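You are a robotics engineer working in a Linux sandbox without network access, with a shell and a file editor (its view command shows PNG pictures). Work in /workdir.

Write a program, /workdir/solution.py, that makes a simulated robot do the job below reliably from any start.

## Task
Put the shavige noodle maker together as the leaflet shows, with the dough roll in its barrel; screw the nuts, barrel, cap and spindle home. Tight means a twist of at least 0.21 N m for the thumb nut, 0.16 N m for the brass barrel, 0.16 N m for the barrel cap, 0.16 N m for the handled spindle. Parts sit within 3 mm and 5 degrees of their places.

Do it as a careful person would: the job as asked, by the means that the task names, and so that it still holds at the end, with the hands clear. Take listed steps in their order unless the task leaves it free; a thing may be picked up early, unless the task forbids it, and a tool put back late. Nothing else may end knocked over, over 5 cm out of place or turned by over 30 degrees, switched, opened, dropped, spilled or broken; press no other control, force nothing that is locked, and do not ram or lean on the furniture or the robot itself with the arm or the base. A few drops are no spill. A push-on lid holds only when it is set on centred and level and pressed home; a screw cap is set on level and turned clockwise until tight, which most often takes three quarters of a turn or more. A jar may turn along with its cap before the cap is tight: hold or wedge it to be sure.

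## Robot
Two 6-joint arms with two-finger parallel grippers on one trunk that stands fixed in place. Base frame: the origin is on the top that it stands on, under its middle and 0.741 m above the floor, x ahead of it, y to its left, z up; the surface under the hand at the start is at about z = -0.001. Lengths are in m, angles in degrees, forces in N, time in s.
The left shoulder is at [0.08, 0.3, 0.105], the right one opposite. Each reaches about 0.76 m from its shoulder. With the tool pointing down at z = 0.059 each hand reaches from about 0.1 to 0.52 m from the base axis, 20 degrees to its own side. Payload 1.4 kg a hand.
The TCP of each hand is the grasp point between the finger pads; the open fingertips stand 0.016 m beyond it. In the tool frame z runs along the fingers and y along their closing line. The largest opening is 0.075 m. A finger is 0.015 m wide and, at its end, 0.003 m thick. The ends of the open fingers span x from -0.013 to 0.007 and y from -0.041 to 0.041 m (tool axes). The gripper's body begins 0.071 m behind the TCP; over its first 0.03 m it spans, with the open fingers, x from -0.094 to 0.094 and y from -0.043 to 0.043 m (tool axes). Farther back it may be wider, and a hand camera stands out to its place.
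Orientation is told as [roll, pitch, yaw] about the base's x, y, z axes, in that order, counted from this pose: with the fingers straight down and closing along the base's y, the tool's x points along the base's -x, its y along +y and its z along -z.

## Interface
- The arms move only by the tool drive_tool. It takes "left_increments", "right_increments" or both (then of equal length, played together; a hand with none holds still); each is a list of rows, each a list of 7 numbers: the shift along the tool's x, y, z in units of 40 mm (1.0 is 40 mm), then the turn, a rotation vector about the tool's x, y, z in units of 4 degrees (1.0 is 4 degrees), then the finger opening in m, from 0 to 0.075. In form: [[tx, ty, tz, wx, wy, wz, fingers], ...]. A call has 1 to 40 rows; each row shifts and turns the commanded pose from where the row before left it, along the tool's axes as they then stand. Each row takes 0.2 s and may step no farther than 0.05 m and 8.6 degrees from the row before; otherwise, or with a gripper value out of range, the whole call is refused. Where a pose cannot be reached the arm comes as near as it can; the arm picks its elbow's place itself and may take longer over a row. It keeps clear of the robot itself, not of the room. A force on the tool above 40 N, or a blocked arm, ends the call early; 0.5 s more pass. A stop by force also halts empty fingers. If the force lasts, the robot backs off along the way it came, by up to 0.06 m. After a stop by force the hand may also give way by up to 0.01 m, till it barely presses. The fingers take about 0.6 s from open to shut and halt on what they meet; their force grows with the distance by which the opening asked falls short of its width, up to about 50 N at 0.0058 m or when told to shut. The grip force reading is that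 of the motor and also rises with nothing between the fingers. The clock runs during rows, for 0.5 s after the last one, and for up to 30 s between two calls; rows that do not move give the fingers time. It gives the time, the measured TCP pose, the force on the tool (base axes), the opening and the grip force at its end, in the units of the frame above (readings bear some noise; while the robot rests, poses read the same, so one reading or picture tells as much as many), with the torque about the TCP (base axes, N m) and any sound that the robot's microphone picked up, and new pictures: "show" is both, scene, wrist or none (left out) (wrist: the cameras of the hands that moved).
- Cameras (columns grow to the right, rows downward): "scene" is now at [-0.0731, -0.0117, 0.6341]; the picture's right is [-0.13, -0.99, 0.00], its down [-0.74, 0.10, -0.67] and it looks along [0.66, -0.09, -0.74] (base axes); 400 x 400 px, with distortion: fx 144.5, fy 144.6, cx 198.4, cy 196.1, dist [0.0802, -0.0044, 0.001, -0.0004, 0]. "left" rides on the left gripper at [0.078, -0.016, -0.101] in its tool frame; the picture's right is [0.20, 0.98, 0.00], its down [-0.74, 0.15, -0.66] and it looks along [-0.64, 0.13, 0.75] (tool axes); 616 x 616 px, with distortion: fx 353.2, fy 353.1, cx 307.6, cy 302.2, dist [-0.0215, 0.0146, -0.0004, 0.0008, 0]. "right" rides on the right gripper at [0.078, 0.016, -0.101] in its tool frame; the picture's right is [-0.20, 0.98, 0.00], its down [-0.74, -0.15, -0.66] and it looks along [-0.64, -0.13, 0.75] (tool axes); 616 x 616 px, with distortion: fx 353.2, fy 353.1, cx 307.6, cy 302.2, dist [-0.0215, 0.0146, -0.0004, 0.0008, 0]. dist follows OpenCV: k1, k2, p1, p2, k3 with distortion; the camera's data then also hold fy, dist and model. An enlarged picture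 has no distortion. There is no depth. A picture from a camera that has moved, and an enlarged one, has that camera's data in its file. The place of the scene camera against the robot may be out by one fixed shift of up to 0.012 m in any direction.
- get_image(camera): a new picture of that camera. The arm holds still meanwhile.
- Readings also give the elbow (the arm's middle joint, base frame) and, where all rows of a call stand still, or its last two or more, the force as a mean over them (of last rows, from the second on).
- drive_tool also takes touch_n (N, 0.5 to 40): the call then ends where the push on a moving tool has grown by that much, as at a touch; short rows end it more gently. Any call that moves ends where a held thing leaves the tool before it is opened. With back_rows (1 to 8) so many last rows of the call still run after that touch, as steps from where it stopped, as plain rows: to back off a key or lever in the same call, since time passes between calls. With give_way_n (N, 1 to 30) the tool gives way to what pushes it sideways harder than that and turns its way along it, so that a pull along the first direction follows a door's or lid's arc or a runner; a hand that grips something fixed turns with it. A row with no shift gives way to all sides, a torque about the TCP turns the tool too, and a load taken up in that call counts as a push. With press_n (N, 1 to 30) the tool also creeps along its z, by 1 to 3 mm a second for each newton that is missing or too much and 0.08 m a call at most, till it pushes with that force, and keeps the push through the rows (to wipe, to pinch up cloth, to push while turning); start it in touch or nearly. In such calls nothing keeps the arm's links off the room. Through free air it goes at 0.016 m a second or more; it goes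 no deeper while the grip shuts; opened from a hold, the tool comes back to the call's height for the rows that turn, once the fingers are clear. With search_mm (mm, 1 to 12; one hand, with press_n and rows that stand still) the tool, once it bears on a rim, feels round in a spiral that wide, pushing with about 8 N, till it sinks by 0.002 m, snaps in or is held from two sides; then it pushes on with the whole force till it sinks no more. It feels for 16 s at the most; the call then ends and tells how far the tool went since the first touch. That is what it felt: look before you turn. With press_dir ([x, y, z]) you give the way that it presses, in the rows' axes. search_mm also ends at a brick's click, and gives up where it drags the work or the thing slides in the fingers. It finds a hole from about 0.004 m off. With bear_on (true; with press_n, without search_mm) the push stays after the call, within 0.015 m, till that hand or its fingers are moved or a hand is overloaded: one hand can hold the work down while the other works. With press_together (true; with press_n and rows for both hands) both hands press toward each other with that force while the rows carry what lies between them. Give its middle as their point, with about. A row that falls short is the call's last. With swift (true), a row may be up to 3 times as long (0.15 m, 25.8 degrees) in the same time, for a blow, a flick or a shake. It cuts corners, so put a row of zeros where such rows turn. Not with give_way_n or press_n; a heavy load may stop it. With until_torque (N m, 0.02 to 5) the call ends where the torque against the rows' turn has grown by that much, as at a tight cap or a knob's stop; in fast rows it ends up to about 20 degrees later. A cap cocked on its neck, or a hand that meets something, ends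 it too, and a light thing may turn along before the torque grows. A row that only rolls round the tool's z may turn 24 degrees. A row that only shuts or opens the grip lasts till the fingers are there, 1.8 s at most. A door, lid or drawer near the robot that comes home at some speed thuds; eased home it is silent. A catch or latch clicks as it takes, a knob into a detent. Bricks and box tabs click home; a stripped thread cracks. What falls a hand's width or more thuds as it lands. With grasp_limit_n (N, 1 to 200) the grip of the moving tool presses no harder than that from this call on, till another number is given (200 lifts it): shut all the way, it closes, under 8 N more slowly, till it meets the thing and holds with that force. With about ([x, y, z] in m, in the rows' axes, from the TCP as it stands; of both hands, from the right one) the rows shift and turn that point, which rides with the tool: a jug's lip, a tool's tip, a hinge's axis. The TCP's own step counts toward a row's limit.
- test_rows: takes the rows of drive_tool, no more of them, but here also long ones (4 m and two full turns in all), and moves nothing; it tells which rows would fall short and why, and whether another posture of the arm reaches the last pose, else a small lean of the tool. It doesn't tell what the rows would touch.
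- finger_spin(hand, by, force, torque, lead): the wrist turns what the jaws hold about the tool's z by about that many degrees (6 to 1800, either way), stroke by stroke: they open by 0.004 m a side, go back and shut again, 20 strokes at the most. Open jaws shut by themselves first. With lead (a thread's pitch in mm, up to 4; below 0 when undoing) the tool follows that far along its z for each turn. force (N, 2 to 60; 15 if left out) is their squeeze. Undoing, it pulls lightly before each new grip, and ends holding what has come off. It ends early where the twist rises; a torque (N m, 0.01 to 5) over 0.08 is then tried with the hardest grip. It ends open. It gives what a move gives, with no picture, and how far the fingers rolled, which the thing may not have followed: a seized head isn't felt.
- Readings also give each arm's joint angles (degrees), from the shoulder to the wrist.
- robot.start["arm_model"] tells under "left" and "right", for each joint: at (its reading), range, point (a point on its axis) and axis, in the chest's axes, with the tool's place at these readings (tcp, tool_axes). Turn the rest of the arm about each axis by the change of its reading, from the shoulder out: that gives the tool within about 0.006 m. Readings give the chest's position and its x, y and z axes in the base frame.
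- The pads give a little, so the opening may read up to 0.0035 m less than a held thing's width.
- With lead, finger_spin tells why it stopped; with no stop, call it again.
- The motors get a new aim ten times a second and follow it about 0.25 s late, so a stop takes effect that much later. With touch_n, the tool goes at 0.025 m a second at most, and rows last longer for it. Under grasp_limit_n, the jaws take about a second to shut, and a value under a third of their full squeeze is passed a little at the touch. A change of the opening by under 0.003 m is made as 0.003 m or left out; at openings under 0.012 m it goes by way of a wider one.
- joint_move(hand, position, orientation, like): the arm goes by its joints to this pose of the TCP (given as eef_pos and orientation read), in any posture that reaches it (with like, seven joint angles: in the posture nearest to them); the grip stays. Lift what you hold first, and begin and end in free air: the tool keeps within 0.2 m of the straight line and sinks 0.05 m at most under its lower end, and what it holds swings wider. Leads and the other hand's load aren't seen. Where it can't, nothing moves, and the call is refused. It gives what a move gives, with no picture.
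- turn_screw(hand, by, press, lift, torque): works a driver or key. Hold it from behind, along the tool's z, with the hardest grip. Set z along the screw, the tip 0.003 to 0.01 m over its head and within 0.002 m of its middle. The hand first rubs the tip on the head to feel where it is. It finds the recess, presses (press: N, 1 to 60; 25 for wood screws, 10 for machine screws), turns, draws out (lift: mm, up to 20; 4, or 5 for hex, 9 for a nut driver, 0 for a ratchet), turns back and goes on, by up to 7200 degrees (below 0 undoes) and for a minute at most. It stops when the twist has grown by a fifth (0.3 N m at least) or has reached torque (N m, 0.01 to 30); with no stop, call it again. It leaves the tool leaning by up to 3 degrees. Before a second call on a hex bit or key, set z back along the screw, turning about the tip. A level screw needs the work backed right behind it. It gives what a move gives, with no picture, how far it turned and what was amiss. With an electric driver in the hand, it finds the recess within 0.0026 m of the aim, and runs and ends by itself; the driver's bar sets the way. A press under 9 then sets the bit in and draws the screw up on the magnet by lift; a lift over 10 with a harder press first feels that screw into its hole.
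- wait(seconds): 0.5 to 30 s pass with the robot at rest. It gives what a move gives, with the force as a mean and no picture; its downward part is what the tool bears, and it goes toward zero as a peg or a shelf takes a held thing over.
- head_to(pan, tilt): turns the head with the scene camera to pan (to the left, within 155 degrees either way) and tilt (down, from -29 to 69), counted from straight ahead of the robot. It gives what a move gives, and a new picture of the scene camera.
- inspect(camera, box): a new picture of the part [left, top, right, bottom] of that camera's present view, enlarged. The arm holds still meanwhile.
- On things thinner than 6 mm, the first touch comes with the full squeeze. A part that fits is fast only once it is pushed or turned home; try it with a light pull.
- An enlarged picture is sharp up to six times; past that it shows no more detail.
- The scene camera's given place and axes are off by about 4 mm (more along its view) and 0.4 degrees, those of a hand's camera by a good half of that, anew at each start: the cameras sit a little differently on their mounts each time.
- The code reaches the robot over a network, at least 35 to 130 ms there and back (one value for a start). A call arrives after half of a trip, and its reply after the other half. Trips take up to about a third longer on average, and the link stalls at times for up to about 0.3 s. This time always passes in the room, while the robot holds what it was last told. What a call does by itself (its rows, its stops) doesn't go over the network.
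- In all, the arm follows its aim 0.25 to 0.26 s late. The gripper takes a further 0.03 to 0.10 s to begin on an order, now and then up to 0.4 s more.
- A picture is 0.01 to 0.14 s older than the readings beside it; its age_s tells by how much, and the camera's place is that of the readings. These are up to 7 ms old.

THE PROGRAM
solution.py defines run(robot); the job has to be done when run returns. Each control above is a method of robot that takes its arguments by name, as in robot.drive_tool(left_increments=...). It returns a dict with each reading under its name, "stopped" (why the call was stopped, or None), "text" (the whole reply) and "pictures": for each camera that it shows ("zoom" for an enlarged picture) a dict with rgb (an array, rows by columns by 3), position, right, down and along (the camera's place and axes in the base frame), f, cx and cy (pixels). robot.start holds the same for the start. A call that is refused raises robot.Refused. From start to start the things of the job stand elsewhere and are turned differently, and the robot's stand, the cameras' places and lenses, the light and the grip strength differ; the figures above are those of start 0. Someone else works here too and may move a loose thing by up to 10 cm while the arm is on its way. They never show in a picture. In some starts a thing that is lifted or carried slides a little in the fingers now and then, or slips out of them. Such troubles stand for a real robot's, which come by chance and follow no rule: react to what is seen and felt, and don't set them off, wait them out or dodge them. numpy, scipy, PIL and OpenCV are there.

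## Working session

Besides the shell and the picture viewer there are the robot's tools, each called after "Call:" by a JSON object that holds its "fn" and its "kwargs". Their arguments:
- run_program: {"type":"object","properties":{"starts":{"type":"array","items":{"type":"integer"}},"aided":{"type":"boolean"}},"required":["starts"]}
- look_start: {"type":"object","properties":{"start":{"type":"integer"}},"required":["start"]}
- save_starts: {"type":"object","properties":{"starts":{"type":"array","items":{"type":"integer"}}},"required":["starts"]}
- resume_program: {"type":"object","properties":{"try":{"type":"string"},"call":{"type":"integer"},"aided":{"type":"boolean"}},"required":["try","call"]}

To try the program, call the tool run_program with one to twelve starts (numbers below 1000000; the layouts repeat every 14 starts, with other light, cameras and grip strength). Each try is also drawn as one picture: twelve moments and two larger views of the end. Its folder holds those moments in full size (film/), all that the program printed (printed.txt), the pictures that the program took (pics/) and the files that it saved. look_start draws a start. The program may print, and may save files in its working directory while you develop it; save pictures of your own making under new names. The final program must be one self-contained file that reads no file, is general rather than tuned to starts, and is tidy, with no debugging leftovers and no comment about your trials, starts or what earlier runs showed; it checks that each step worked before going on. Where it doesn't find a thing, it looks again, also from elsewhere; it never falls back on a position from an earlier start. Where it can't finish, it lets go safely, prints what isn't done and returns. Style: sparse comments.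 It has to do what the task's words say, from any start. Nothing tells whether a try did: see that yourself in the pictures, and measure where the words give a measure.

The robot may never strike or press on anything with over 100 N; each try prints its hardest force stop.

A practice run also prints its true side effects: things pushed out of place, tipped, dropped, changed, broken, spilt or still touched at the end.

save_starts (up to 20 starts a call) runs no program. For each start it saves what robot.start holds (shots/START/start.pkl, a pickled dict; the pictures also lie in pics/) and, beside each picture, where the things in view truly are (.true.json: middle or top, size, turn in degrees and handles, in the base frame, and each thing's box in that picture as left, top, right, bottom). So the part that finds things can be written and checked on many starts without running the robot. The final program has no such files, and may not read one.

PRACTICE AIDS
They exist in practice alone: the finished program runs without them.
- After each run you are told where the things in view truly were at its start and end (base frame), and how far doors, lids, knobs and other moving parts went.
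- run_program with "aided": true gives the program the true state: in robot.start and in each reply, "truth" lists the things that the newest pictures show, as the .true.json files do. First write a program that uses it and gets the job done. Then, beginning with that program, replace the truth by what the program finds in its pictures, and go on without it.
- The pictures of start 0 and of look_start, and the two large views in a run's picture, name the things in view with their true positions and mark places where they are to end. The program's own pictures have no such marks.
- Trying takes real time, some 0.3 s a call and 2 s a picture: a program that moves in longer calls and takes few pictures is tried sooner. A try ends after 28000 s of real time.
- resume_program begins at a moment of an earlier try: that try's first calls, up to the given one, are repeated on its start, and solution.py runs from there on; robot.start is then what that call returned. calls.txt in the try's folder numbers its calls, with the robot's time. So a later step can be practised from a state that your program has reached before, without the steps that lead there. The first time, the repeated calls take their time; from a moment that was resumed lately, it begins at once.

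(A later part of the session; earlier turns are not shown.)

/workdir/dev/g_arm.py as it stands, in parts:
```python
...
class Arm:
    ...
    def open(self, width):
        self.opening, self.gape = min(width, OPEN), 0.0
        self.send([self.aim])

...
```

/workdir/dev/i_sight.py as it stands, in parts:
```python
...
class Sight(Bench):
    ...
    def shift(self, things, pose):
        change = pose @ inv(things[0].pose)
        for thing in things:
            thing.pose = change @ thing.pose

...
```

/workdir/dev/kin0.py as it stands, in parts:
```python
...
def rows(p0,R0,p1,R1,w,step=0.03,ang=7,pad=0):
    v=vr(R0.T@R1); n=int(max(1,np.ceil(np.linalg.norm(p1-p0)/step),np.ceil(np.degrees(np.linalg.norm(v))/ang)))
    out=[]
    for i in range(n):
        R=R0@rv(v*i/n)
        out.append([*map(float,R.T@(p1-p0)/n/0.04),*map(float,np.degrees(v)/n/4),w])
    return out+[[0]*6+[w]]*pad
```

Call:
{"fn": "run_program", "kwargs": {"starts": [56,58,61,62,65,68], "aided": true}}

```text
start 56: the program ran to its end; ended at 1377 s after 831 calls; force stops 0; side effects: none; picture: runs/054_start56/film.png
truly, at the start (base frame, m): steel catch cup middle [0.34, -0.192, 0.009], turned 87.0 degrees; teak leg middle [0.177, 0.008, 0.024], turned 170.0 degrees; teak leg middle [0.254, 0.278, 0.024], turned -34.0 degrees; teak leg middle [0.476, 0.079, 0.024], turned -93.0 degrees; three-armed collar middle [0.462, 0.184, 0.004], turned 80.0 degrees; noodle sieve middle [0.323, -0.452, 0.0], turned -163.0 degrees; steamed dough roll middle [0.482, -0.155, 0.014], turned 80.0 degrees; teak piston middle [0.398, -0.321, 0.007], turned 92.0 degrees; thumb nut middle [0.19, 0.081, 0.002], turned 49.0 degrees; thumb nut middle [0.323, 0.135, 0.002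], turned 34.0 degrees; thumb nut middle [0.204, -0.104, 0.002], turned -110.0 degrees; brass barrel middle [0.5, -0.427, 0.021], turned -151.0 degrees; barrel cap middle [0.149, -0.191, 0.014], turned -68.0 degrees; handled spindle middle [0.192, -0.314, 0.004], turned -76.0 degrees; masoor dal cup middle [0.345, 0.345, 0.014], turned 87.0 degrees; window cup lid middle [0.425, 0.341, 0.004], turned 87.0 degrees
truly, at the end (base frame, m): steel catch cup middle [0.328, -0.05, 0.021], turned 62.0 degrees; teak leg middle [0.292, -0.104, 0.036], turned 140.0 degrees; teak leg middle [0.299, 0.009, 0.036], turned -113.0 degrees; three-armed collar middle [0.322, -0.035, 0.076], turned 26.0 degrees; thumb nut middle [0.292, -0.104, 0.082], turned -2.0 degrees; thumb nut middle [0.299, 0.01, 0.082], turned 7.0 degrees; brass barrel middle [0.329, -0.05, 0.111], turned 156.0 degrees; barrel cap middle [0.329, -0.05, 0.157], turned 2.0 degrees; handled spindle middle [0.329, -0.05, 0.196], turned 7.0 degrees; tiffin tin middle [0.023, -0.522, 0.017], turned 87.0 degrees
The noodle maker is put together.
real 2206 cpu 168 416740
441 795s TROUBLE the fingers did not close on the sieve

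start 58: the program ran to its end; ended at 1341 s after 784 calls; force stops 0; side effects: none; picture: runs/054_start58/film.png
truly, at the start (base frame, m): steel catch cup middle [0.297, -0.411, 0.013], turned -12.0 degrees; teak leg middle [0.455, -0.182, 0.028], turned 80.0 degrees; teak leg middle [0.162, -0.125, 0.028], turned 62.0 degrees; teak leg middle [0.224, -0.122, 0.028], turned 27.0 degrees; three-armed collar middle [0.432, -0.017, 0.008], turned 174.0 degrees; noodle sieve middle [0.065, -0.455, 0.004], turned 86.0 degrees; steamed dough roll middle [0.21, -0.551, 0.016], turned -131.0 degrees; teak piston middle [0.205, -0.461, 0.011], turned -39.0 degrees; thumb nut middle [0.223, 0.063, 0.006], turned 135.0 degrees; thumb nut middle [0.178, -0.204, 0.006], turned -64.0 degrees; thumb nut middle [0.116, -0.193, 0.006], turned -155.0 degrees; brass barrel middle [0.329, -0.124, 0.026], turned -176.0 degrees; barrel cap middle [0.343, -0.671, 0.019], turned -145.0 degrees; handled spindle middle [0.505, -0.64, 0.008], turned 174.0 degrees; chilli powder cup middle [0.431, 0.285, 0.018], turned 84.0 degrees; cardamom cup middle [0.351, 0.293, 0.018], turned 84.0 degrees
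truly, at the end (base frame, m): steel catch cup middle [0.3, -0.257, 0.025], turned 9.0 degrees; teak leg middle [0.259, -0.308, 0.04], turned 49.0 degrees; teak leg middle [0.276, -0.195, 0.04], turned -3.0 degrees; three-armed collar middle [0.289, -0.27, 0.08], turned 141.0 degrees; thumb nut middle [0.258, -0.308, 0.086], turned 47.0 degrees; thumb nut middle [0.276, -0.195, 0.086], turned -149.0 degrees; thumb nut middle [0.365, -0.267, 0.086], turned -82.0 degrees; brass barrel middle [0.3, -0.257, 0.116], turned -129.0 degrees; barrel cap middle [0.3, -0.257, 0.162], turned -85.0 degrees; handled spindle middle [0.3, -0.257, 0.2], turned 82.0 degrees; tiffin tin middle [-0.031, -0.716, 0.022], turned 84.0 degrees; tiffin tin middle [-0.046, -0.865, 0.022], turned 84.0 degrees; tiffin tin middle [0.12, -0.732, 0.022], turned 84.0 degrees
The noodle maker is put together.
real 2263 cpu 167 401952
533 960s TROUBLE the piston does not sit right
558 984s TROUBLE the piston does not sit right

start 61: the program ran to its end; ended at 1507 s after 876 calls; force stops 0; side effects: none; picture: runs/054_start61/film.png
truly, at the start (base frame, m): steel catch cup middle [0.25, -0.513, 0.012], turned -161.0 degrees; teak leg middle [0.426, -0.238, 0.027], turned -178.0 degrees; teak leg middle [0.388, -0.007, 0.027], turned -121.0 degrees; teak leg middle [0.101, -0.096, 0.027], turned 180.0 degrees; three-armed collar middle [0.375, -0.142, 0.007], turned 177.0 degrees; noodle sieve middle [0.165, -0.242, 0.003], turned -179.0 degrees; steamed dough roll middle [0.42, -0.699, 0.015], turned -137.0 degrees; teak piston middle [0.144, -0.652, 0.009], turned -137.0 degrees; thumb nut middle [0.514, -0.095, 0.005], turned 51.0 degrees; thumb nut middle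 [0.207, -0.071, 0.005], turned -141.0 degrees; thumb nut middle [0.173, -0.385, 0.005], turned 74.0 degrees; brass barrel middle [0.331, -0.619, 0.024], turned -23.0 degrees; barrel cap middle [0.066, -0.524, 0.017], turned -158.0 degrees; handled spindle middle [0.554, -0.653, 0.007], turned -67.0 degrees; chilli powder cup middle [0.388, 0.212, 0.017], turned 88.0 degrees; round spice tin middle [0.317, 0.369, 0.03], turned -92.0 degrees
truly, at the end (base frame, m): steel catch cup middle [0.299, -0.339, 0.024], turned -140.0 degrees; teak leg middle [0.365, -0.343, 0.039], turned 162.0 degrees; teak leg middle [0.262, -0.394, 0.039], turned 175.0 degrees; teak leg middle [0.27, -0.28, 0.039], turned 126.0 degrees; three-armed collar middle [0.289, -0.353, 0.079], turned 146.0 degrees; thumb nut middle [0.365, -0.343, 0.085], turned 58.0 degrees; thumb nut middle [0.262, -0.394, 0.085], turned 133.0 degrees; thumb nut middle [0.27, -0.28, 0.085], turned 126.0 degrees; brass barrel middle [0.299, -0.339, 0.114], turned 168.0 degrees; barrel cap middle [0.299, -0.339, 0.16], turned -84.0 degrees; handled spindle middle [0.299, -0.339, 0.199], turned 63.0 degrees
The noodle maker is put together.
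real 2415 cpu 214 429756
92 203s TROUBLE stopped in row 4 (right hand): the held thing left the tool; the commanded pose is now the mea
307 552s TROUBLE the fingers did not close on the nut

start 62: the program ran to its end; ended at 1352 s after 790 calls; force stops 0; side effects: none; picture: runs/054_start62/film.png
truly, at the start (base frame, m): steel catch cup middle [0.195, -0.223, 0.014], turned -37.0 degrees; teak leg middle [0.253, 0.198, 0.029], turned 39.0 degrees; teak leg middle [0.207, 0.166, 0.029], turned -175.0 degrees; teak leg middle [0.149, 0.069, 0.029], turned -129.0 degrees; three-armed collar middle [0.373, 0.209, 0.009], turned -74.0 degrees; noodle sieve middle [0.134, -0.064, 0.005], turned 77.0 degrees; steamed dough roll middle [0.376, -0.408, 0.017], turned 177.0 degrees; teak piston middle [0.198, -0.319, 0.012], turned -166.0 degrees; thumb nut middle [0.092, 0.182, 0.007], turned 137.0 degrees; thumb nut middle [0.451, 0.062, 0.007], turned -53.0 degrees; thumb nut middle [0.141, 0.12, 0.007], turned 67.0 degrees; brass barrel middle [0.309, -0.208, 0.026], turned 12.0 degrees; barrel cap middle [0.369, -0.335, 0.02], turned 101.0 degrees; handled spindle middle [0.458, -0.271, 0.008], turned -93.0 degrees; window cup lid middle [0.377, 0.356, 0.009], turned 91.0 degrees; spindle holder middle [0.471, -0.312, 0.017], turned 91.0 degrees
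truly, at the end (base frame, m): steel catch cup middle [0.311, -0.039, 0.026], turned -38.0 degrees; teak leg middle [0.277, 0.017, 0.041], turned 10.0 degrees; teak leg middle [0.278, -0.096, 0.041], turned -159.0 degrees; three-armed collar middle [0.327, -0.039, 0.081], turned -90.0 degrees; thumb nut middle [0.277, 0.017, 0.087], turned -87.0 degrees; thumb nut middle [0.277, -0.097, 0.087], turned 13.0 degrees; brass barrel middle [0.311, -0.039, 0.117], turned -139.0 degrees; barrel cap middle [0.311, -0.039, 0.163], turned 152.0 degrees; handled spindle middle [0.311, -0.039, 0.201], turned 110.0 degrees; tiffin tin middle [0.043, -0.684, 0.023], turned 91.0 degrees; tiffin tin middle [0.04, -0.534, 0.023], turned 91.0 degrees
The noodle maker is put together.
real 2345 cpu 151 402064

start 65: the program ran to its end; ended at 1443 s after 879 calls; force stops 0; side effects: none; picture: runs/054_start65/film.png
truly, at the start (base frame, m): steel catch cup middle [0.15, -0.195, 0.015], turned 139.0 degrees; teak leg middle [0.323, 0.143, 0.03], turned 153.0 degrees; teak leg middle [0.215, 0.178, 0.03], turned 146.0 degrees; teak leg middle [0.151, 0.056, 0.03], turned -142.0 degrees; three-armed collar middle [0.428, 0.133, 0.01], turned 77.0 degrees; noodle sieve middle [0.161, -0.343, 0.006], turned -36.0 degrees; steamed dough roll middle [0.241, -0.259, 0.018], turned -88.0 degrees; teak piston middle [0.555, -0.387, 0.013], turned -92.0 degrees; thumb nut middle [0.158, -0.025, 0.008], turned 171.0 degrees; thumb nut middle [0.266, 0.054, 0.008], turned -164.0 degrees; thumb nut middle [0.148, 0.105, 0.008], turned 12.0 degrees; brass barrel middle [0.205, -0.437, 0.027], turned -102.0 degrees; barrel cap middle [0.329, -0.452, 0.02],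 turned 24.0 degrees; handled spindle middle [0.429, -0.425, 0.01], turned -78.0 degrees; masoor dal cup middle [0.355, 0.295, 0.02], turned 84.0 degrees; window cup lid middle [0.435, 0.286, 0.01], turned 84.0 degrees
truly, at the end (base frame, m): steel catch cup middle [0.316, -0.097, 0.027], turned 114.0 degrees; teak leg middle [0.29, -0.037, 0.042], turned 124.0 degrees; teak leg middle [0.276, -0.15, 0.042], turned 180.0 degrees; three-armed collar middle [0.309, -0.083, 0.082], turned 22.0 degrees; thumb nut middle [0.275, -0.15, 0.088], turned 115.0 degrees; thumb nut middle [0.29, -0.036, 0.088], turned -2.0 degrees; brass barrel middle [0.315, -0.098, 0.118], turned -146.0 degrees; barrel cap middle [0.315, -0.098, 0.164], turned 89.0 degrees; handled spindle middle [0.315, -0.098, 0.202], turned 103.0 degrees; tiffin tin middle [-0.035, -0.7, 0.023], turned 84.0 degrees; tiffin tin middle [-0.018, -0.551, 0.023], turned 84.0 degrees; shallow tiffin lid middle [0.116, -0.718, 0.008], turned 84.0 degrees; tiffin tin middle [0.133, -0.568, 0.023], turned 84.0 degrees
The noodle maker is put together.
real 2360 cpu 182 437824
710 1210s TROUBLE the fingers did not close on the spindle

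start 68: the program ran to its end; ended at 26 s after 15 calls; force stops 2, the hardest at 44 N; side effects: none; picture: runs/054_start68/film.png
truly, at the start (base frame, m): steel catch cup middle [0.139, -0.822, 0.006], turned -31.0 degrees; teak leg middle [0.293, -0.308, 0.021], turned 102.0 degrees; teak leg middle [0.233, -0.226, 0.021], turned -154.0 degrees; teak leg middle [0.16, -0.533, 0.021], turned -124.0 degrees; three-armed collar middle [0.411, -0.347, 0.001], turned 98.0 degrees; noodle sieve middle [0.235, -0.676, -0.003], turned -176.0 degrees; steamed dough roll middle [0.23, -0.82, 0.009], turned -89.0 degrees; thumb nut middle [0.082, -0.432, -0.001], turned 31.0 degrees; brass barrel middle [0.45, -0.93, 0.018], turned 147.0 degrees; barrel cap middle [0.376, -0.814, 0.011], turned -17.0 degrees; handled spindle middle [0.568, -0.815, 0.029], turned -150.0 degrees; round spice tin middle [0.308, 0.171, 0.024], turned -90.0 degrees; window cup lid middle [0.383, -0.144, 0.001], turned 90.0 degrees; black cover knob middle [0.463, -0.144, 0.004], turned 90.0 degrees; masoor dal cup middle [0.303, -0.144, 0.011], turned 90.0 degrees; leaflet middle [0.608, 0.171, 0.123], turned -90.0 degrees
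truly, at the end (base frame, m): steel catch cup middle [0.139, -0.822, 0.006], turned -31.0 degrees; teak leg middle [0.293, -0.308, 0.021], turned 102.0 degrees; teak leg middle [0.233, -0.226, 0.021], turned -154.0 degrees; teak leg middle [0.16, -0.533, 0.021], turned -124.0 degrees; three-armed collar middle [0.411, -0.347, 0.001], turned 98.0 degrees; noodle sieve middle [0.235, -0.676, -0.003], turned -176.0 degrees; steamed dough roll middle [0.23, -0.82, 0.009], turned -89.0 degrees; teak piston middle [0.465, -0.615, 0.004], turned -122.0 degrees; thumb nut middle [0.216, -0.365, -0.001], turned -28.0 degrees; thumb nut middle [0.162, -0.353, -0.001], turned -157.0 degrees; brass barrel middle [0.45, -0.93, 0.018], turned 147.0 degrees; barrel cap middle [0.376, -0.814, 0.011], turned -17.0 degrees; handled spindle middle [0.568, -0.815, 0.029], turned -150.0 degrees
Stopped: stopped in row 5 (left hand): the force on the tool passed its limit at 44 N (the readings are from after the stop); the commanded pose is now the measured one.
Not done: cup, leg, leg, leg, collar, nut, nut, nut, sieve, barrel, dough, piston, cap, spindle.
real 18 cpu 3 401960
4 10s TROUBLE stopped in row 13 (left hand): the force on the tool passed its limit at 41 N (the readings are 
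6 12s TROUBLE stopped in row 5 (left hand): the arm was blocked (hand on something outside); the commanded pos
9 17s TROUBLE stopped in row 5 (left hand): the force on the tool passed its limit at 44 N (the readings are f
```

View /workdir/runs/054_start68/film.png

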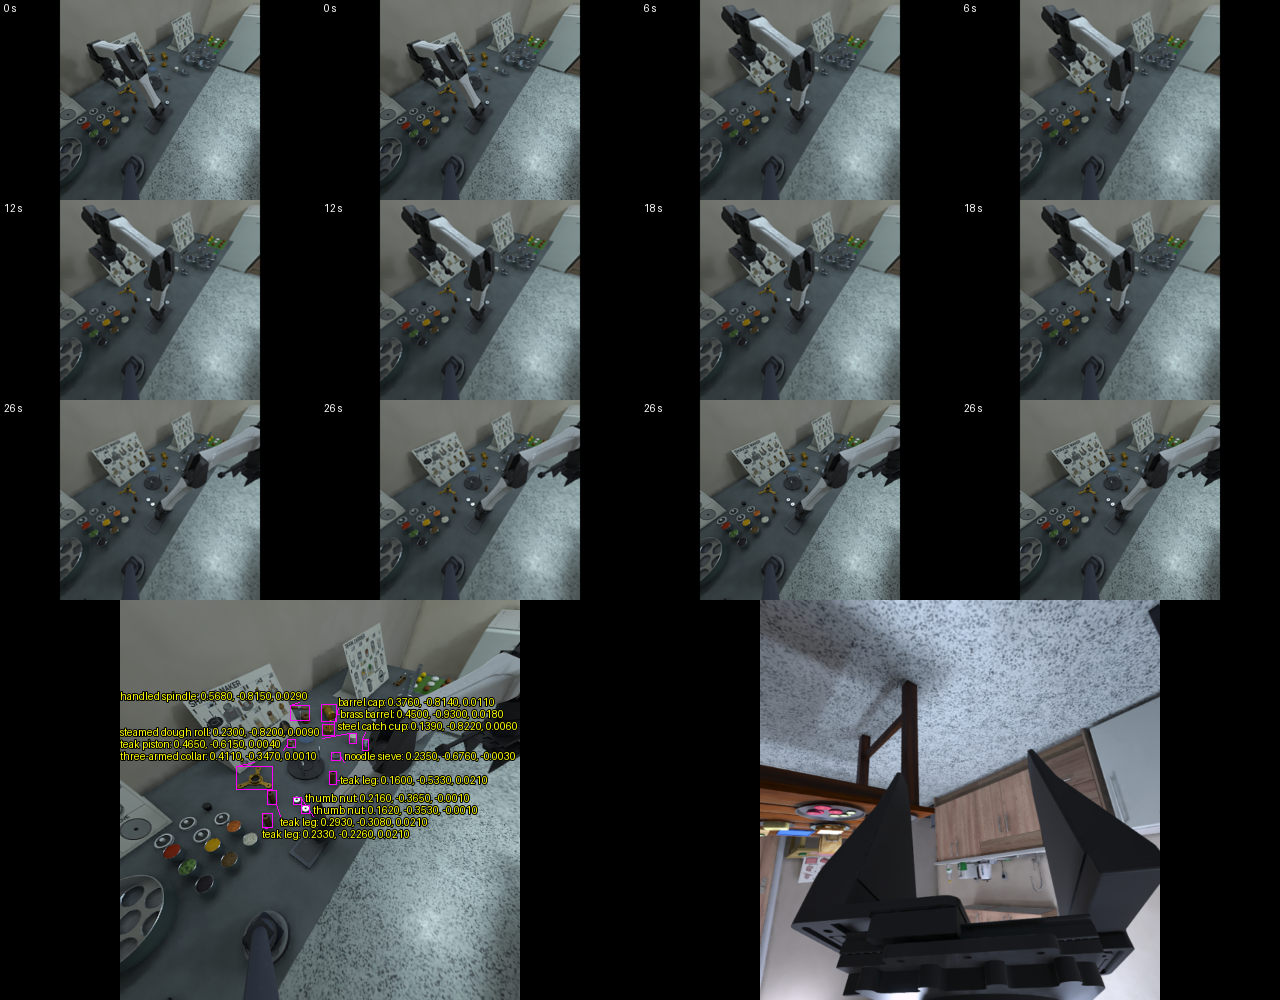

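```bash
cd /workdir; cat runs/054_start68/calls.log | cut -c1-260; ls shots | tr '\n' ' '
```

```text
1 4.1 drive_tool {'left_increments': 7} None 
    lag [-0.16 -0.86  0.15 -0.5   0.61 -0.23] [-0.89  2.83  4.61  0.63 -1.21  0.33] q [-0. -5. 79. 70. 90. -0.] F [-0.6 -1.  -2.6]
2 6.1 drive_tool {'right_increments': 7} None 
    lag [ 0.02 -0.51  0.22 -0.52  0.68 -0.  ] [ 0.11 -1.83  2.41 -0.55 -0.81 -0.37] q [-0. -5. 79. 70. 90. -0.] F [0.6 0.3 0.8]
3 7.0 joint_move {'hand': 'left', 'position': [0.380900074771363, 0.3011000001442163, 0.2712999917942625], 'orientation': [1.5970387036412424e-15, -35.49999999999998, -1.465661711019146e-16], 'like': [-0.3, -4.9, 0.0, 79.1, 70.2, 89.8, -0.2]} None 
4 10.2 drive_tool {'left_increments': 24} stopped in row 13 (left hand): the force on the tool passed its limit at 41 N (the readings are from after the stop); the commanded pose is now the measured one stops so far: 1, the hardest at 41 N | stopped in row 13 
    lag [-71.45  32.4  -32.66  -3.28  21.84   7.72] [-486.56  139.08  -42.76    1.48   17.12   88.14] q [-57.  -1.  70.  84.  68.  -8.] F [0.6 2.6 4. ]
5 11.0 joint_move {'hand': 'left', 'position': [0.26580445276875153, 0.5142038343292888, 0.28589409972937024], 'orientation': [-17.699999999999985, -29.50000000000002, 48.899999999999984], 'like': [-56.9, -0.5, 0.0, 70.0, 83.5, 68.5, -7.4]} None stops so far: 
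6 12.5 drive_tool {'left_increments': 17} stopped in row 5 (left hand): the arm was blocked (hand on something outside); the commanded pose is now the measured one the left forearm leant on something, up to 18 N | stops so far: 2, the hardest at 41 N | stopped
    lag [-66.75  30.89 -29.01 -11.12  28.86   7.61] [-478.48  152.46  -51.39    5.71   25.     85.5 ] q [-62.   1.  66.  90.  62.  -7.] F [0.7 1.5 2.6]
7 14.3 drive_tool {'left_increments': 6} None stops so far: 2, the hardest at 41 N
    lag [-0.36 -0.43 -0.93  0.43 -2.05  0.06] [ 1.07 -5.49  7.74  0.02 -1.86 -0.89] q [-61.  -1.  58.  85.  64.  -7.] F [ 0.9 -0.9 -4. ]
8 15.2 joint_move {'hand': 'left', 'position': [0.26160574416753213, 0.5239055720260786, 0.349594046406142], 'orientation': [-20.59999999999999, -41.40000000000003, 52.4], 'like': [-61.2, -1.1, 0.0, 57.8, 84.8, 63.8, -7.3]} None stops so far: 2, the hardest at
9 16.8 drive_tool {'left_increments': 17} stopped in row 5 (left hand): the force on the tool passed its limit at 44 N (the readings are from after the stop); the commanded pose is now the measured one stops so far: 3, the hardest at 44 N | stopped in row 5 (l
    lag [-59.78  32.67 -19.49 -10.63  36.39   7.03] [-468.7   140.54 -111.34   -9.3    28.13   84.03] q [-69.  -1.  57.  90.  54.  -7.] F [ 0.2 -0.8 -0.7]
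11 18.3 drive_tool {'left_increments': 17} None left hand out of reach, approached as far as the arm can: row 1 (row 1: joint 4 at its end (1 is at the shoulder); short by 0.022 m and 4.0 degrees) | stops so far: 3, the hardest at 44 N
    lag [-59.45  32.68 -19.45 -10.66  35.06   7.06] [-464.8   137.34 -109.74   -9.13   26.84   83.12] q [-69.  -1.  57.  90.  55.  -7.] F [ 0.5 -2.7 -2.1]
13 19.2 drive_tool {'left_increments': 16} None left hand out of reach, approached as far as the arm can: row 1 (row 1: joint 4 at its end (1 is at the shoulder); short by 0.023 m and 4.0 degrees) | stops so far: 3, the hardest at 44 N
    lag [-59.45  32.68 -19.45 -10.66  35.06   7.06] [-464.8   137.34 -109.74   -9.13   26.84   83.12] q [-69.  -1.  57.  90.  55.  -7.] F [-0.1 -3.  -1.5]
14 20.1 joint_move {'hand': 'right', 'position': [0.37990000237088767, -0.3019000001133108, 0.2734998515999342], 'orientation': [-0.10000000000000484, -35.899999999999984, 0.09999999999999999], 'like': [-0.3, -5.2, 0.0, 78.9, 70.3, 89.9, -0.3]} None stops so f
15 25.6 drive_tool {'right_increments': 24} None stops so far: 3, the hardest at 44 N
    lag [-0.21  0.87 -0.73  0.36  0.21  0.04] [-2.88 -0.01 -3.35  0.49 -0.18 -0.36] q [-128.   31.   38.   80.   90.    0.] F [ 6.1  7.3 -8.1]
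0 1 10 11 12 13 2 3 4 5 6 7 8 9 
```

Call:
{"fn": "save_starts", "kwargs": {"starts": [68,100,101,102,103,104,105,106,107,108,109,110,111,112,113,114,115,116,117,118]}}

```text
shots/68: start.pkl, pics/000_scene.true.json, pics/000_right.true.json, pics/000_left.true.json
shots/100: start.pkl, pics/000_scene.true.json, pics/000_right.true.json, pics/000_left.true.json
shots/101: start.pkl, pics/000_scene.true.json, pics/000_right.true.json, pics/000_left.true.json
shots/102: start.pkl, pics/000_scene.true.json, pics/000_right.true.json, pics/000_left.true.json
shots/103: start.pkl, pics/000_scene.true.json, pics/000_right.true.json, pics/000_left.true.json
shots/104: start.pkl, pics/000_scene.true.json, pics/000_right.true.json, pics/000_left.true.json
shots/105: start.pkl, pics/000_scene.true.json, pics/000_right.true.json, pics/000_left.true.json
shots/106: start.pkl, pics/000_scene.true.json, pics/000_right.true.json, pics/000_left.true.json
shots/107: start.pkl, pics/000_scene.true.json, pics/000_right.true.json, pics/000_left.true.json
shots/108: start.pkl, pics/000_scene.true.json, pics/000_right.true.json, pics/000_left.true.json
shots/109: start.pkl, pics/000_scene.true.json, pics/000_right.true.json, pics/000_left.true.json
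shots/110: start.pkl, pics/000_scene.true.json, pics/000_right.true.json, pics/000_left.true.json
shots/111: start.pkl, pics/000_scene.true.json, pics/000_right.true.json, pics/000_left.true.json
shots/112: start.pkl, pics/000_scene.true.json, pics/000_right.true.json, pics/000_left.true.json
shots/113: start.pkl, pics/000_scene.true.json, pics/000_right.true.json, pics/000_left.true.json
shots/114: start.pkl, pics/000_scene.true.json, pics/000_right.true.json, pics/000_left.true.json
shots/115: start.pkl, pics/000_scene.true.json, pics/000_right.true.json, pics/000_left.true.json
shots/116: start.pkl, pics/000_scene.true.json, pics/000_right.true.json, pics/000_left.true.json
shots/117: start.pkl, pics/000_scene.true.json, pics/000_right.true.json, pics/000_left.true.json
shots/118: start.pkl, pics/000_scene.true.json, pics/000_right.true.json, pics/000_left.true.json
```

```bash
cd /workdir && cat > tools/shift.py <<'E'
import json,glob,pickle,sys,numpy as np
def load(s):
    T={}
    for f in glob.glob('shots/%d/pics/*.true.json'%s):
        d=json.load(open(f)); d=d if isinstance(d,list) else d.get('things',d)
        for t in d:
            if any(k in t['name'] for k in('catch cup','collar','sieve','dough','piston','barrel','handled')): T[t['name']]=np.array(t['centre'])
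    return T
ref={l:load(l) for l in range(14)}; rows={}
for s in sorted(int(d.split('/')[1]) for d in glob.glob('shots/*')):
    T=load(s); R=ref[s%14]; d=np.median([T[k]-R[k] for k in T if k in R],0)
    st=pickle.load(open('shots/%d/start.pkl'%s,'rb'))
    rows.setdefault(s%14,[]).append((s,d,st['head pan, tilt']))
for l,v in sorted(rows.items()):
    print(l,len(v),'pan %.0f'%v[0][2][0],' '.join('%d:%s/%s'%(s,np.round(d[:2],2),h) for s,d,h in v if abs(d[:2]).max()>.004))
E
python tools/shift.py
```

```text
0 2 pan -8 
1 2 pan -28 
2 3 pan -27 
3 3 pan -14 
4 3 pan -31 
5 3 pan -33 
6 3 pan -10 
7 2 pan -11 
8 2 pan -7 
9 2 pan -19 
10 2 pan -38 
11 2 pan -26 
12 3 pan -18 68:[ 0.  -0.4]/[-53.4, 53.6] 110:[ 0.  -0.4]/[-47.1, 44.2]
13 2 pan 4 
```

Call:
{"fn": "save_starts", "kwargs": {"starts": [119,120,121,122,123,124,125,126,127,128,129,130,131,132,133,134,135,136,137,138]}}

```text
shots/119: start.pkl, pics/000_scene.true.json, pics/000_right.true.json, pics/000_left.true.json
shots/120: start.pkl, pics/000_scene.true.json, pics/000_right.true.json, pics/000_left.true.json
shots/121: start.pkl, pics/000_scene.true.json, pics/000_right.true.json, pics/000_left.true.json
shots/122: start.pkl, pics/000_scene.true.json, pics/000_right.true.json, pics/000_left.true.json
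shots/123: start.pkl, pics/000_scene.true.json, pics/000_right.true.json, pics/000_left.true.json
shots/124: start.pkl, pics/000_scene.true.json, pics/000_right.true.json, pics/000_left.true.json
shots/125: start.pkl, pics/000_scene.true.json, pics/000_right.true.json, pics/000_left.true.json
shots/126: start.pkl, pics/000_scene.true.json, pics/000_right.true.json, pics/000_left.true.json
shots/127: start.pkl, pics/000_scene.true.json, pics/000_right.true.json, pics/000_left.true.json
shots/128: start.pkl, pics/000_scene.true.json, pics/000_right.true.json, pics/000_left.true.json
shots/129: start.pkl, pics/000_scene.true.json, pics/000_right.true.json, pics/000_left.true.json
shots/130: start.pkl, pics/000_scene.true.json, pics/000_right.true.json, pics/000_left.true.json
shots/131: start.pkl, pics/000_scene.true.json, pics/000_right.true.json, pics/000_left.true.json
shots/132: start.pkl, pics/000_scene.true.json, pics/000_right.true.json, pics/000_left.true.json
shots/133: start.pkl, pics/000_scene.true.json, pics/000_right.true.json, pics/000_left.true.json
shots/134: start.pkl, pics/000_scene.true.json, pics/000_right.true.json, pics/000_left.true.json
shots/135: start.pkl, pics/000_scene.true.json, pics/000_right.true.json, pics/000_left.true.json
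shots/136: start.pkl, pics/000_scene.true.json, pics/000_right.true.json, pics/000_left.true.json
shots/137: start.pkl, pics/000_scene.true.json, pics/000_right.true.json, pics/000_left.true.json
shots/138: start.pkl, pics/000_scene.true.json, pics/000_right.true.json, pics/000_left.true.json
```

Call:
{"fn": "save_starts", "kwargs": {"starts": [139,140,141,142,143,144,145,146,147,148,149,150,151,152,153,154,155,156,157,158]}}

```text
shots/139: start.pkl, pics/000_scene.true.json, pics/000_right.true.json, pics/000_left.true.json
shots/140: start.pkl, pics/000_scene.true.json, pics/000_right.true.json, pics/000_left.true.json
shots/141: start.pkl, pics/000_scene.true.json, pics/000_right.true.json, pics/000_left.true.json
shots/142: start.pkl, pics/000_scene.true.json, pics/000_right.true.json, pics/000_left.true.json
shots/143: start.pkl, pics/000_scene.true.json, pics/000_right.true.json, pics/000_left.true.json
shots/144: start.pkl, pics/000_scene.true.json, pics/000_right.true.json, pics/000_left.true.json
shots/145: start.pkl, pics/000_scene.true.json, pics/000_right.true.json, pics/000_left.true.json
shots/146: start.pkl, pics/000_scene.true.json, pics/000_right.true.json, pics/000_left.true.json
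shots/147: start.pkl, pics/000_scene.true.json, pics/000_right.true.json, pics/000_left.true.json
shots/148: start.pkl, pics/000_scene.true.json, pics/000_right.true.json, pics/000_left.true.json
shots/149: start.pkl, pics/000_scene.true.json, pics/000_right.true.json, pics/000_left.true.json
shots/150: start.pkl, pics/000_scene.true.json, pics/000_right.true.json, pics/000_left.true.json
shots/151: start.pkl, pics/000_scene.true.json, pics/000_right.true.json, pics/000_left.true.json
shots/152: start.pkl, pics/000_scene.true.json, pics/000_right.true.json, pics/000_left.true.json
shots/153: start.pkl, pics/000_scene.true.json, pics/000_right.true.json, pics/000_left.true.json
shots/154: start.pkl, pics/000_scene.true.json, pics/000_right.true.json, pics/000_left.true.json
shots/155: start.pkl, pics/000_scene.true.json, pics/000_right.true.json, pics/000_left.true.json
shots/156: start.pkl, pics/000_scene.true.json, pics/000_right.true.json, pics/000_left.true.json
shots/157: start.pkl, pics/000_scene.true.json, pics/000_right.true.json, pics/000_left.true.json
shots/158: start.pkl, pics/000_scene.true.json, pics/000_right.true.json, pics/000_left.true.json
```

Call:
{"fn": "save_starts", "kwargs": {"starts": [159,160,161,162,163,164,165,166,167,168,169,170,171,172,173,174,175,176,177,178]}}

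```text
shots/159: start.pkl, pics/000_scene.true.json, pics/000_right.true.json, pics/000_left.true.json
shots/160: start.pkl, pics/000_scene.true.json, pics/000_right.true.json, pics/000_left.true.json
shots/161: start.pkl, pics/000_scene.true.json, pics/000_right.true.json, pics/000_left.true.json
shots/162: start.pkl, pics/000_scene.true.json, pics/000_right.true.json, pics/000_left.true.json
shots/163: start.pkl, pics/000_scene.true.json, pics/000_right.true.json, pics/000_left.true.json
shots/164: start.pkl, pics/000_scene.true.json, pics/000_right.true.json, pics/000_left.true.json
shots/165: start.pkl, pics/000_scene.true.json, pics/000_right.true.json, pics/000_left.true.json
shots/166: start.pkl, pics/000_scene.true.json, pics/000_right.true.json, pics/000_left.true.json
shots/167: start.pkl, pics/000_scene.true.json, pics/000_right.true.json, pics/000_left.true.json
shots/168: start.pkl, pics/000_scene.true.json, pics/000_right.true.json, pics/000_left.true.json
shots/169: start.pkl, pics/000_scene.true.json, pics/000_right.true.json, pics/000_left.true.json
shots/170: start.pkl, pics/000_scene.true.json, pics/000_right.true.json, pics/000_left.true.json
shots/171: start.pkl, pics/000_scene.true.json, pics/000_right.true.json, pics/000_left.true.json
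shots/172: start.pkl, pics/000_scene.true.json, pics/000_right.true.json, pics/000_left.true.json
shots/173: start.pkl, pics/000_scene.true.json, pics/000_right.true.json, pics/000_left.true.json
shots/174: start.pkl, pics/000_scene.true.json, pics/000_right.true.json, pics/000_left.true.json
shots/175: start.pkl, pics/000_scene.true.json, pics/000_right.true.json, pics/000_left.true.json
shots/176: start.pkl, pics/000_scene.true.json, pics/000_right.true.json, pics/000_left.true.json
shots/177: start.pkl, pics/000_scene.true.json, pics/000_right.true.json, pics/000_left.true.json
shots/178: start.pkl, pics/000_scene.true.json, pics/000_right.true.json, pics/000_left.true.json
```

Call:
{"fn": "save_starts", "kwargs": {"starts": [179,180,181,182,183,184,185,186,187,188,189,190,191,192,193,194,40,54,82,96]}}

```text
shots/179: start.pkl, pics/000_scene.true.json, pics/000_right.true.json, pics/000_left.true.json
shots/180: start.pkl, pics/000_scene.true.json, pics/000_right.true.json, pics/000_left.true.json
shots/181: start.pkl, pics/000_scene.true.json, pics/000_right.true.json, pics/000_left.true.json
shots/182: start.pkl, pics/000_scene.true.json, pics/000_right.true.json, pics/000_left.true.json
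shots/183: start.pkl, pics/000_scene.true.json, pics/000_right.true.json, pics/000_left.true.json
shots/184: start.pkl, pics/000_scene.true.json, pics/000_right.true.json, pics/000_left.true.json
shots/185: start.pkl, pics/000_scene.true.json, pics/000_right.true.json, pics/000_left.true.json
shots/186: start.pkl, pics/000_scene.true.json, pics/000_right.true.json, pics/000_left.true.json
shots/187: start.pkl, pics/000_scene.true.json, pics/000_right.true.json, pics/000_left.true.json
shots/188: start.pkl, pics/000_scene.true.json, pics/000_right.true.json, pics/000_left.true.json
shots/189: start.pkl, pics/000_scene.true.json, pics/000_right.true.json, pics/000_left.true.json
shots/190: start.pkl, pics/000_scene.true.json, pics/000_right.true.json, pics/000_left.true.json
shots/191: start.pkl, pics/000_scene.true.json, pics/000_right.true.json, pics/000_left.true.json
shots/192: start.pkl, pics/000_scene.true.json, pics/000_right.true.json, pics/000_left.true.json
shots/193: start.pkl, pics/000_scene.true.json, pics/000_right.true.json, pics/000_left.true.json
shots/194: start.pkl, pics/000_scene.true.json, pics/000_right.true.json, pics/000_left.true.json
shots/40: start.pkl, pics/000_scene.true.json, pics/000_right.true.json, pics/000_left.true.json
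shots/54: start.pkl, pics/000_scene.true.json, pics/000_right.true.json, pics/000_left.true.json
shots/82: start.pkl, pics/000_scene.true.json, pics/000_right.true.json, pics/000_left.true.json
shots/96: start.pkl, pics/000_scene.true.json, pics/000_right.true.json, pics/000_left.true.json
```

```bash
cd /workdir && python tools/shift.py; df -h /workdir | tail -1
```

```text
0 7 pan -8 
1 7 pan -28 
2 8 pan -27 
3 8 pan -14 
4 8 pan -31 
5 8 pan -33 
6 8 pan -10 132:[ 0.01 -0.3 ]/[-31.5, 52.1]
7 8 pan -11 
8 8 pan -7 
9 8 pan -19 
10 8 pan -38 136:[0.  0.1]/[-27.9, 59.1]
11 8 pan -26 
12 13 pan -18 40:[ 0.  -0.4]/[-50.1, 49.9] 54:[ 0.  -0.1]/[-32.9, 52.9] 68:[ 0.  -0.4]/[-53.4, 53.6] 110:[ 0.  -0.4]/[-47.1, 44.2] 124:[ 0.  -0.4]/[-40.7, 56.2] 138:[ 0.  -0.1]/[-31.4, 52.6] 152:[ 0.  -0.4]/[-44.9, 43.4] 166:[ 0.  -0.1]/[-32.0, 53.4] 194:[ 0.  -0.4]/[-50.6, 46.5]
13 7 pan 4 
/dev/vda        252G   54G   28G  67% /
```

```bash
cd /workdir
cat dev/e_chain.py; sed -n 60,118p dev/i_sight.py; python - <<'E'
import pickle
st=pickle.load(open('/workdir/shots/68/start.pkl','rb'))
for s in ('left','right'): print(st['arm_model'][s])
E
```

```text
from d_vision import *


class Chain:
    """Kinematics of one arm: a yaw joint, three parallel pitch joints, a side tilt and a roll."""

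    NEUTRAL = np.array([0, 0, 90, 0, 90, 0]) * DEG
    USED = [0, 1, 3, 4, 5, 6]
    FLEX = np.array([0, 1.7, 1.0, 4.6, 13, 0]) * DEG

    def __init__(self, model, chest):
        self.stand = np.eye(4)
        self.points = np.array(model["point"])[self.USED] + chest
        self.axes = unit(np.array(model["axis"])[self.USED])
        self.limits = np.array(model["range"])[self.USED] * DEG
        self.zero = np.array(model["at"])[self.USED] * DEG
        self.home = frame(np.add(model["tcp"], chest), rot(rotvec(np.array(model["tool_axes"]).T)))
        links = self.links(self.NEUTRAL)
        self.points = np.array([apply(L, p) for L, p in zip(links, self.points)])
        self.axes = np.round([L[:3, :3] @ a for L, a in zip(links, self.axes)])
        self.home = links[-1] @ self.home
        self.zero = self.NEUTRAL
        self.wrist = np.array([self.points[4, 0], self.points[0, 1], self.points[5, 2]])

    def links(self, q):
        T, links = self.stand, []
        for j, (point, axis) in enumerate(zip(self.points, self.axes)):
            R = rot(np.multiply.outer(q[..., j] - self.zero[j], axis))
            T = T @ frame(point - R @ point, R)
            links.append(T)
        return np.stack(links, -3)

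    def forward(self, q):
        return self.links(q)[..., -1, :, :] @ self.home

    def inverse(self, T):
        """Joint angles for tool poses, elbow up; nan where out of reach."""
        G = inv(self.stand) @ T @ inv(self.home)
        R = G[..., :3, :3]
        w = R @ self.wrist + G[..., :3, 3] - self.points[0]
        yaw = np.arctan2(w[..., 1], w[..., 0])
        R = rot(np.multiply.outer(-yaw, Z)) @ R
        pitch = np.arctan2(-R[..., 2, 0], R[..., 0, 0])
        side = np.arcsin(np.clip(R[..., 1, 0], -1, 1))
        roll = np.arctan2(-R[..., 1, 2], R[..., 1, 1])
        foot, upper, fore, hand = np.diff(np.vstack([self.points[:4], self.wrist]) @ [1, 0, -1j])
        span = np.hypot(w[..., 0], w[..., 1]) - 1j * w[..., 2] - foot - hand * np.exp(1j * pitch)
        cos = (abs(span) ** 2 - abs(upper) ** 2 - abs(fore) ** 2) / (2 * abs(upper * fore))
        elbow = np.arccos(np.clip(cos, -1, 1)) - np.angle(fore / upper)
        shoulder = np.angle(span / (upper + fore * np.exp(1j * elbow)))
        q = np.stack([yaw, shoulder, elbow, wrap(pitch - shoulder - elbow), side, roll], -1)
        return np.where((abs(cos) < 1)[..., None], q * self.axes.sum(1) + self.zero, np.nan)

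    def raised(self, q, height):
        """The posture with the tool that much higher, by shoulder and elbow alone."""
        goal, steps = self.forward(q)[:3, 3] + height * Z, np.eye(6)[1:3]
        for _ in range(4):
            here, *there = self.forward(np.vstack([q, q + 1e-6 * steps]))[:, :3, 3]
            effect = (there - here) / 1e-6
            q = q + np.linalg.solve(effect @ effect.T + 1e-3 * np.eye(2), effect @ (goal - here)) @ steps
        return q

    def levers(self, q, point):
        """How far a point of the hand sinks as each joint turns."""
        links = self.links(q)[..., :3, :]
        points = np.einsum("...jab,jb->...ja", links[..., :3], np.vstack([self.points[:5], point])) + links[..., 3]
        axes = np.einsum("...jab,jb->...ja", links[..., :3], self.axes)
        return (np.cross(Z, points[..., 5:, :] - points) * axes).sum(-1)

    def droop(self, q):
        """How far the hand's weight bends each joint beyond its reading."""
        return self.FLEX * self.levers(q, self.points[5])

    def margin(self, q):
        """How far the nearest joint is from the end of its range."""
        return np.nan_to_num(np.minimum(q - self.limits[:, 0], self.limits[:, 1] - q), nan=-1.0).min(-1)
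        self.sightings.append((arm, arm.links + arm.sag if arm else None, inv(self.camera(arm)) @ fit.pose,
                               inv(np.linalg.cholesky(scatter))))
        self.reconcile()
        return True

    def sight_fingers(self, arm):
        view = self.look(arm, apply(arm.tool, np.array(box((-25, 12), (-50, 50), (-15, 22))) * MM))
        view.screens, tip = [], arm.tool @ frame(TIP)
        fit = locate([Group(*body) for body in gripper(frame(-TIP), arm.width)[:2]], [tip], spread(3, 0.2), [view])
        self.log("fingers", fit.score, apply(inv(tip), fit.pose[:3, 3]) / MM)
        if fit.score > 0.5:
            self.fingers.setdefault(arm, []).append(apply(inv(view.pose), fit.pose[:3, 3]))

    def reconcile(self):
        """Solve for the poses of base, scene camera and arms, the joints' offsets and the cameras' mounts."""
        arm_sizes = [np.array([12, 5, 3, 0.4, 0.8, 0.5]) * TWIST, np.array([0, 0.4, 0.6, 2.5, 2, 2]) * DEG,
                     np.array([2.3, 2, 2.5, 0.2, 0.2, 0.2]) * TWIST]
        sizes = np.array([(30, 30, 30, 0, 0, 6) * TWIST, (6, 6, 6, 0.3, 0.3, 0.3) * TWIST] + 2 * arm_sizes)
        base, scene = frame(self.base.pose[:3, 3], rot(Z * heading(self.base.pose[:3, 0]))), camera_pose(self.lens)

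        def misses(x):
            twists = x.reshape(sizes.shape) * sizes
            self.base.pose, self.scene_fix = nudged(base, twists[0]), nudged(scene, twists[1]) @ inv(scene)
            for arm, (stand, offsets, mount) in zip(self.arms, (twists[2:5], twists[5:])):
                arm.offsets, arm.mount = offsets, nudged(arm.given_mount, mount)
                arm.chain.stand = nudged(frame(arm.chain.points[0]), stand) @ frame(-arm.chain.points[0])
            cameras = {None: iter([self.scene_fix @ scene] * len(self.sightings))}
            for arm in {s[0] for s in self.sightings} - {None}:
                q = np.array([s[1] for s in self.sightings if s[0] is arm]) + arm.offsets
                cameras[arm] = iter(arm.chain.forward(q) @ arm.mount)
            errors = [weight @ gap(self.base.pose, next(cameras[arm]) @ seen)
                      for arm, _, seen, weight in self.sightings]
            return np.concatenate([x] + [e / (1 + e @ e / 60) ** 0.25 for e in errors]
                                  + [(apply(arm.mount, np.median(tips, 0)) - TIP) / (0.3 * MM)
                                     for arm, tips in self.fingers.items()])

        left = misses(least_squares(misses, np.zeros(sizes.size), method="lm", xtol=1e-4).x)
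        self.log("reconcile", left[48:48 + 6 * len(self.sightings)].reshape(-1, 6).std(0), self.base.pose[:3, 3] / MM)
        self.table = self.base.pose[2, 3]
        for plate, arm in zip(self.plates, self.arms):
            plate.pose = arm.chain.stand @ frame(arm.chain.points[0] * (1, 1, 0))

    def calibrate(self, arm):
        choices = self.viewpoints(arm, self.base.centre - 0.02 * Z, 0.21, 0.5, 0.15, 1500)
        visited, good = [], 0
        while good < 8 and len(visited) < min(14, len(choices)):
            novelty = norm(choices[:, None] - (visited or [arm.q]), axis=2).min(1)
            visited.append(choices[novelty.argmax() if visited else novelty.argmin()])
            try:
                self.travel(arm, arm.within(visited[-1]))
            except Blocked:
                continue
            if len(self.fingers.get(arm, ())) < 5:
                self.sight_fingers(arm)
            shift = 13 if good < 2 else 6
            view = self.look(arm, around([self.base], 2.5 * shift * MM))
            good += self.sight_base(arm, view, spread(shift, shift / 3.3))
        arm.ready = good >= 4
        self.log(arm.side, "offsets", arm.offsets / DEG, "mount", gap(arm.given_mount, arm.mount)[:3] / MM)
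{'at': [0.46, 25.04, 0.0, 75.69, 80.77, 89.31, 0.81], 'range': [[-148.0, 173.0], [-88.0, 118.0], [0.0, 0.0], [2.0, 175.0], [-88.0, 88.0], [2.0, 178.0], [-118.0, 118.0]], 'point': [[0.06, 0.3, -0.0409], [0.08, 0.2998, 0.0], [0.08, 0.2998, 0.0], [0.1917, 0.2989, 0.2392], [0.4436, 0.2969, 0.2526], [0.4811, 0.2966, 0.1776], [0.4407, 0.2965, 0.1433]], 'axis': [[0.0, 0.0, -1.0], [0.008, 1.0, 0.0], [0.0, 0.0, 0.0], [0.008, 1.0, 0.0], [0.008, 1.0, 0.0], [0.9996, -0.008, -0.0261], [0.0262, 0.0118, 0.9996]], 'slides': [False, False, False, False, False, False, False], 'tcp': [0.3933, 0.2947, 0.0135], 'tool_axes': [[-0.9996, -0.0061, 0.0263], [-0.0064, 0.9999, -0.0116], [-0.0262, -0.0118, -0.9996]]}
{'at': [0.56, 26.17, 0.0, 73.75, 81.46, 89.44, 0.77], 'range': [[-148.0, 173.0], [-88.0, 118.0], [0.0, 0.0], [2.0, 175.0], [-88.0, 88.0], [2.0, 178.0], [-118.0, 118.0]], 'point': [[0.06, -0.3, -0.0409], [0.08, -0.2998, 0.0], [0.08, -0.2998, 0.0], [0.1964, -0.2986, 0.237], [0.4481, -0.2962, 0.2539], [0.4858, -0.2958, 0.1789], [0.4454, -0.2959, 0.1446]], 'axis': [[0.0, 0.0, 1.0], [-0.0098, 1.0, 0.0], [0.0, 0.0, 0.0], [-0.0098, 1.0, 0.0], [-0.0098, 1.0, 0.0], [-0.9997, -0.0098, 0.0242], [-0.0243, 0.0095, -0.9997]], 'slides': [False, False, False, False, False, False, False], 'tcp': [0.3983, -0.2945, 0.0147], 'tool_axes': [[-0.9997, 0.0037, 0.0243], [0.0039, 0.9999, 0.0094], [-0.0243, 0.0095, -0.9997]]}
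```

```bash
cd /workdir && cat > solution.py <<'E'
import numpy as np, cv2, pickle
def run(robot):
    out=[]
    for pan,tilt in ((45,40),(100,20),(0,-10),(-100,20)):
        p=robot.head_to(pan=pan,tilt=tilt)['pictures']['scene']; out.append(p)
    pickle.dump(out,open('p.pkl','wb'))
    cv2.imwrite('/workdir/v/a.png',np.hstack([p['rgb'] for p in out])[...,::-1])
E
```

```text
(no output)
```

Call:
{"fn": "run_program", "kwargs": {"starts": [68], "aided": true}}

```text
start 68: the program ran to its end; ended at 9 s after 4 calls; force stops 0; side effects: none; picture: runs/060_start68/film.png
truly, at the start (base frame, m): steel catch cup middle [0.139, -0.822, 0.006], turned -31.0 degrees; teak leg middle [0.293, -0.308, 0.021], turned 102.0 degrees; teak leg middle [0.233, -0.226, 0.021], turned -154.0 degrees; teak leg middle [0.16, -0.533, 0.021], turned -124.0 degrees; three-armed collar middle [0.411, -0.347, 0.001], turned 98.0 degrees; noodle sieve middle [0.235, -0.676, -0.003], turned -176.0 degrees; steamed dough roll middle [0.23, -0.82, 0.009], turned -89.0 degrees; thumb nut middle [0.082, -0.432, -0.001], turned 31.0 degrees; brass barrel middle [0.45, -0.93, 0.018], turned 147.0 degrees; barrel cap middle [0.376, -0.814, 0.011], turned -17.0 degrees; handled spindle middle [0.568, -0.815, 0.029], turned -150.0 degrees; round spice tin middle [0.308, 0.171, 0.024], turned -90.0 degrees; window cup lid middle [0.383, -0.144, 0.001], turned 90.0 degrees; black cover knob middle [0.463, -0.144, 0.004], turned 90.0 degrees; masoor dal cup middle [0.303, -0.144, 0.011], turned 90.0 degrees; leaflet middle [0.608, 0.171, 0.123], turned -90.0 degrees
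truly, at the end (base frame, m): steel catch cup middle [0.139, -0.822, 0.006], turned -31.0 degrees; teak leg middle [0.16, -0.533, 0.021], turned -124.0 degrees; three-armed collar middle [0.411, -0.347, 0.001], turned 98.0 degrees; noodle sieve middle [0.235, -0.676, -0.003], turned -176.0 degrees; steamed dough roll middle [0.23, -0.82, 0.009], turned -89.0 degrees; brass barrel middle [0.45, -0.93, 0.018], turned 147.0 degrees; barrel cap middle [0.376, -0.814, 0.011], turned -17.0 degrees; round spice tin middle [0.308, 0.171, 0.024], turned -90.0 degrees; window cup lid middle [0.383, -0.144, 0.001], turned 90.0 degrees; black cover knob middle [0.463, -0.144, 0.004], turned 90.0 degrees; leaflet middle [0.608, 0.171, 0.123], turned -90.0 degrees; press base middle [0.308, -0.539, 0.038], turned -90.0 degrees; leaflet middle [0.609, -0.539, 0.123], turned -90.0 degrees; blue saucer middle [0.433, -0.699, -0.007], turned 90.0 degrees
```

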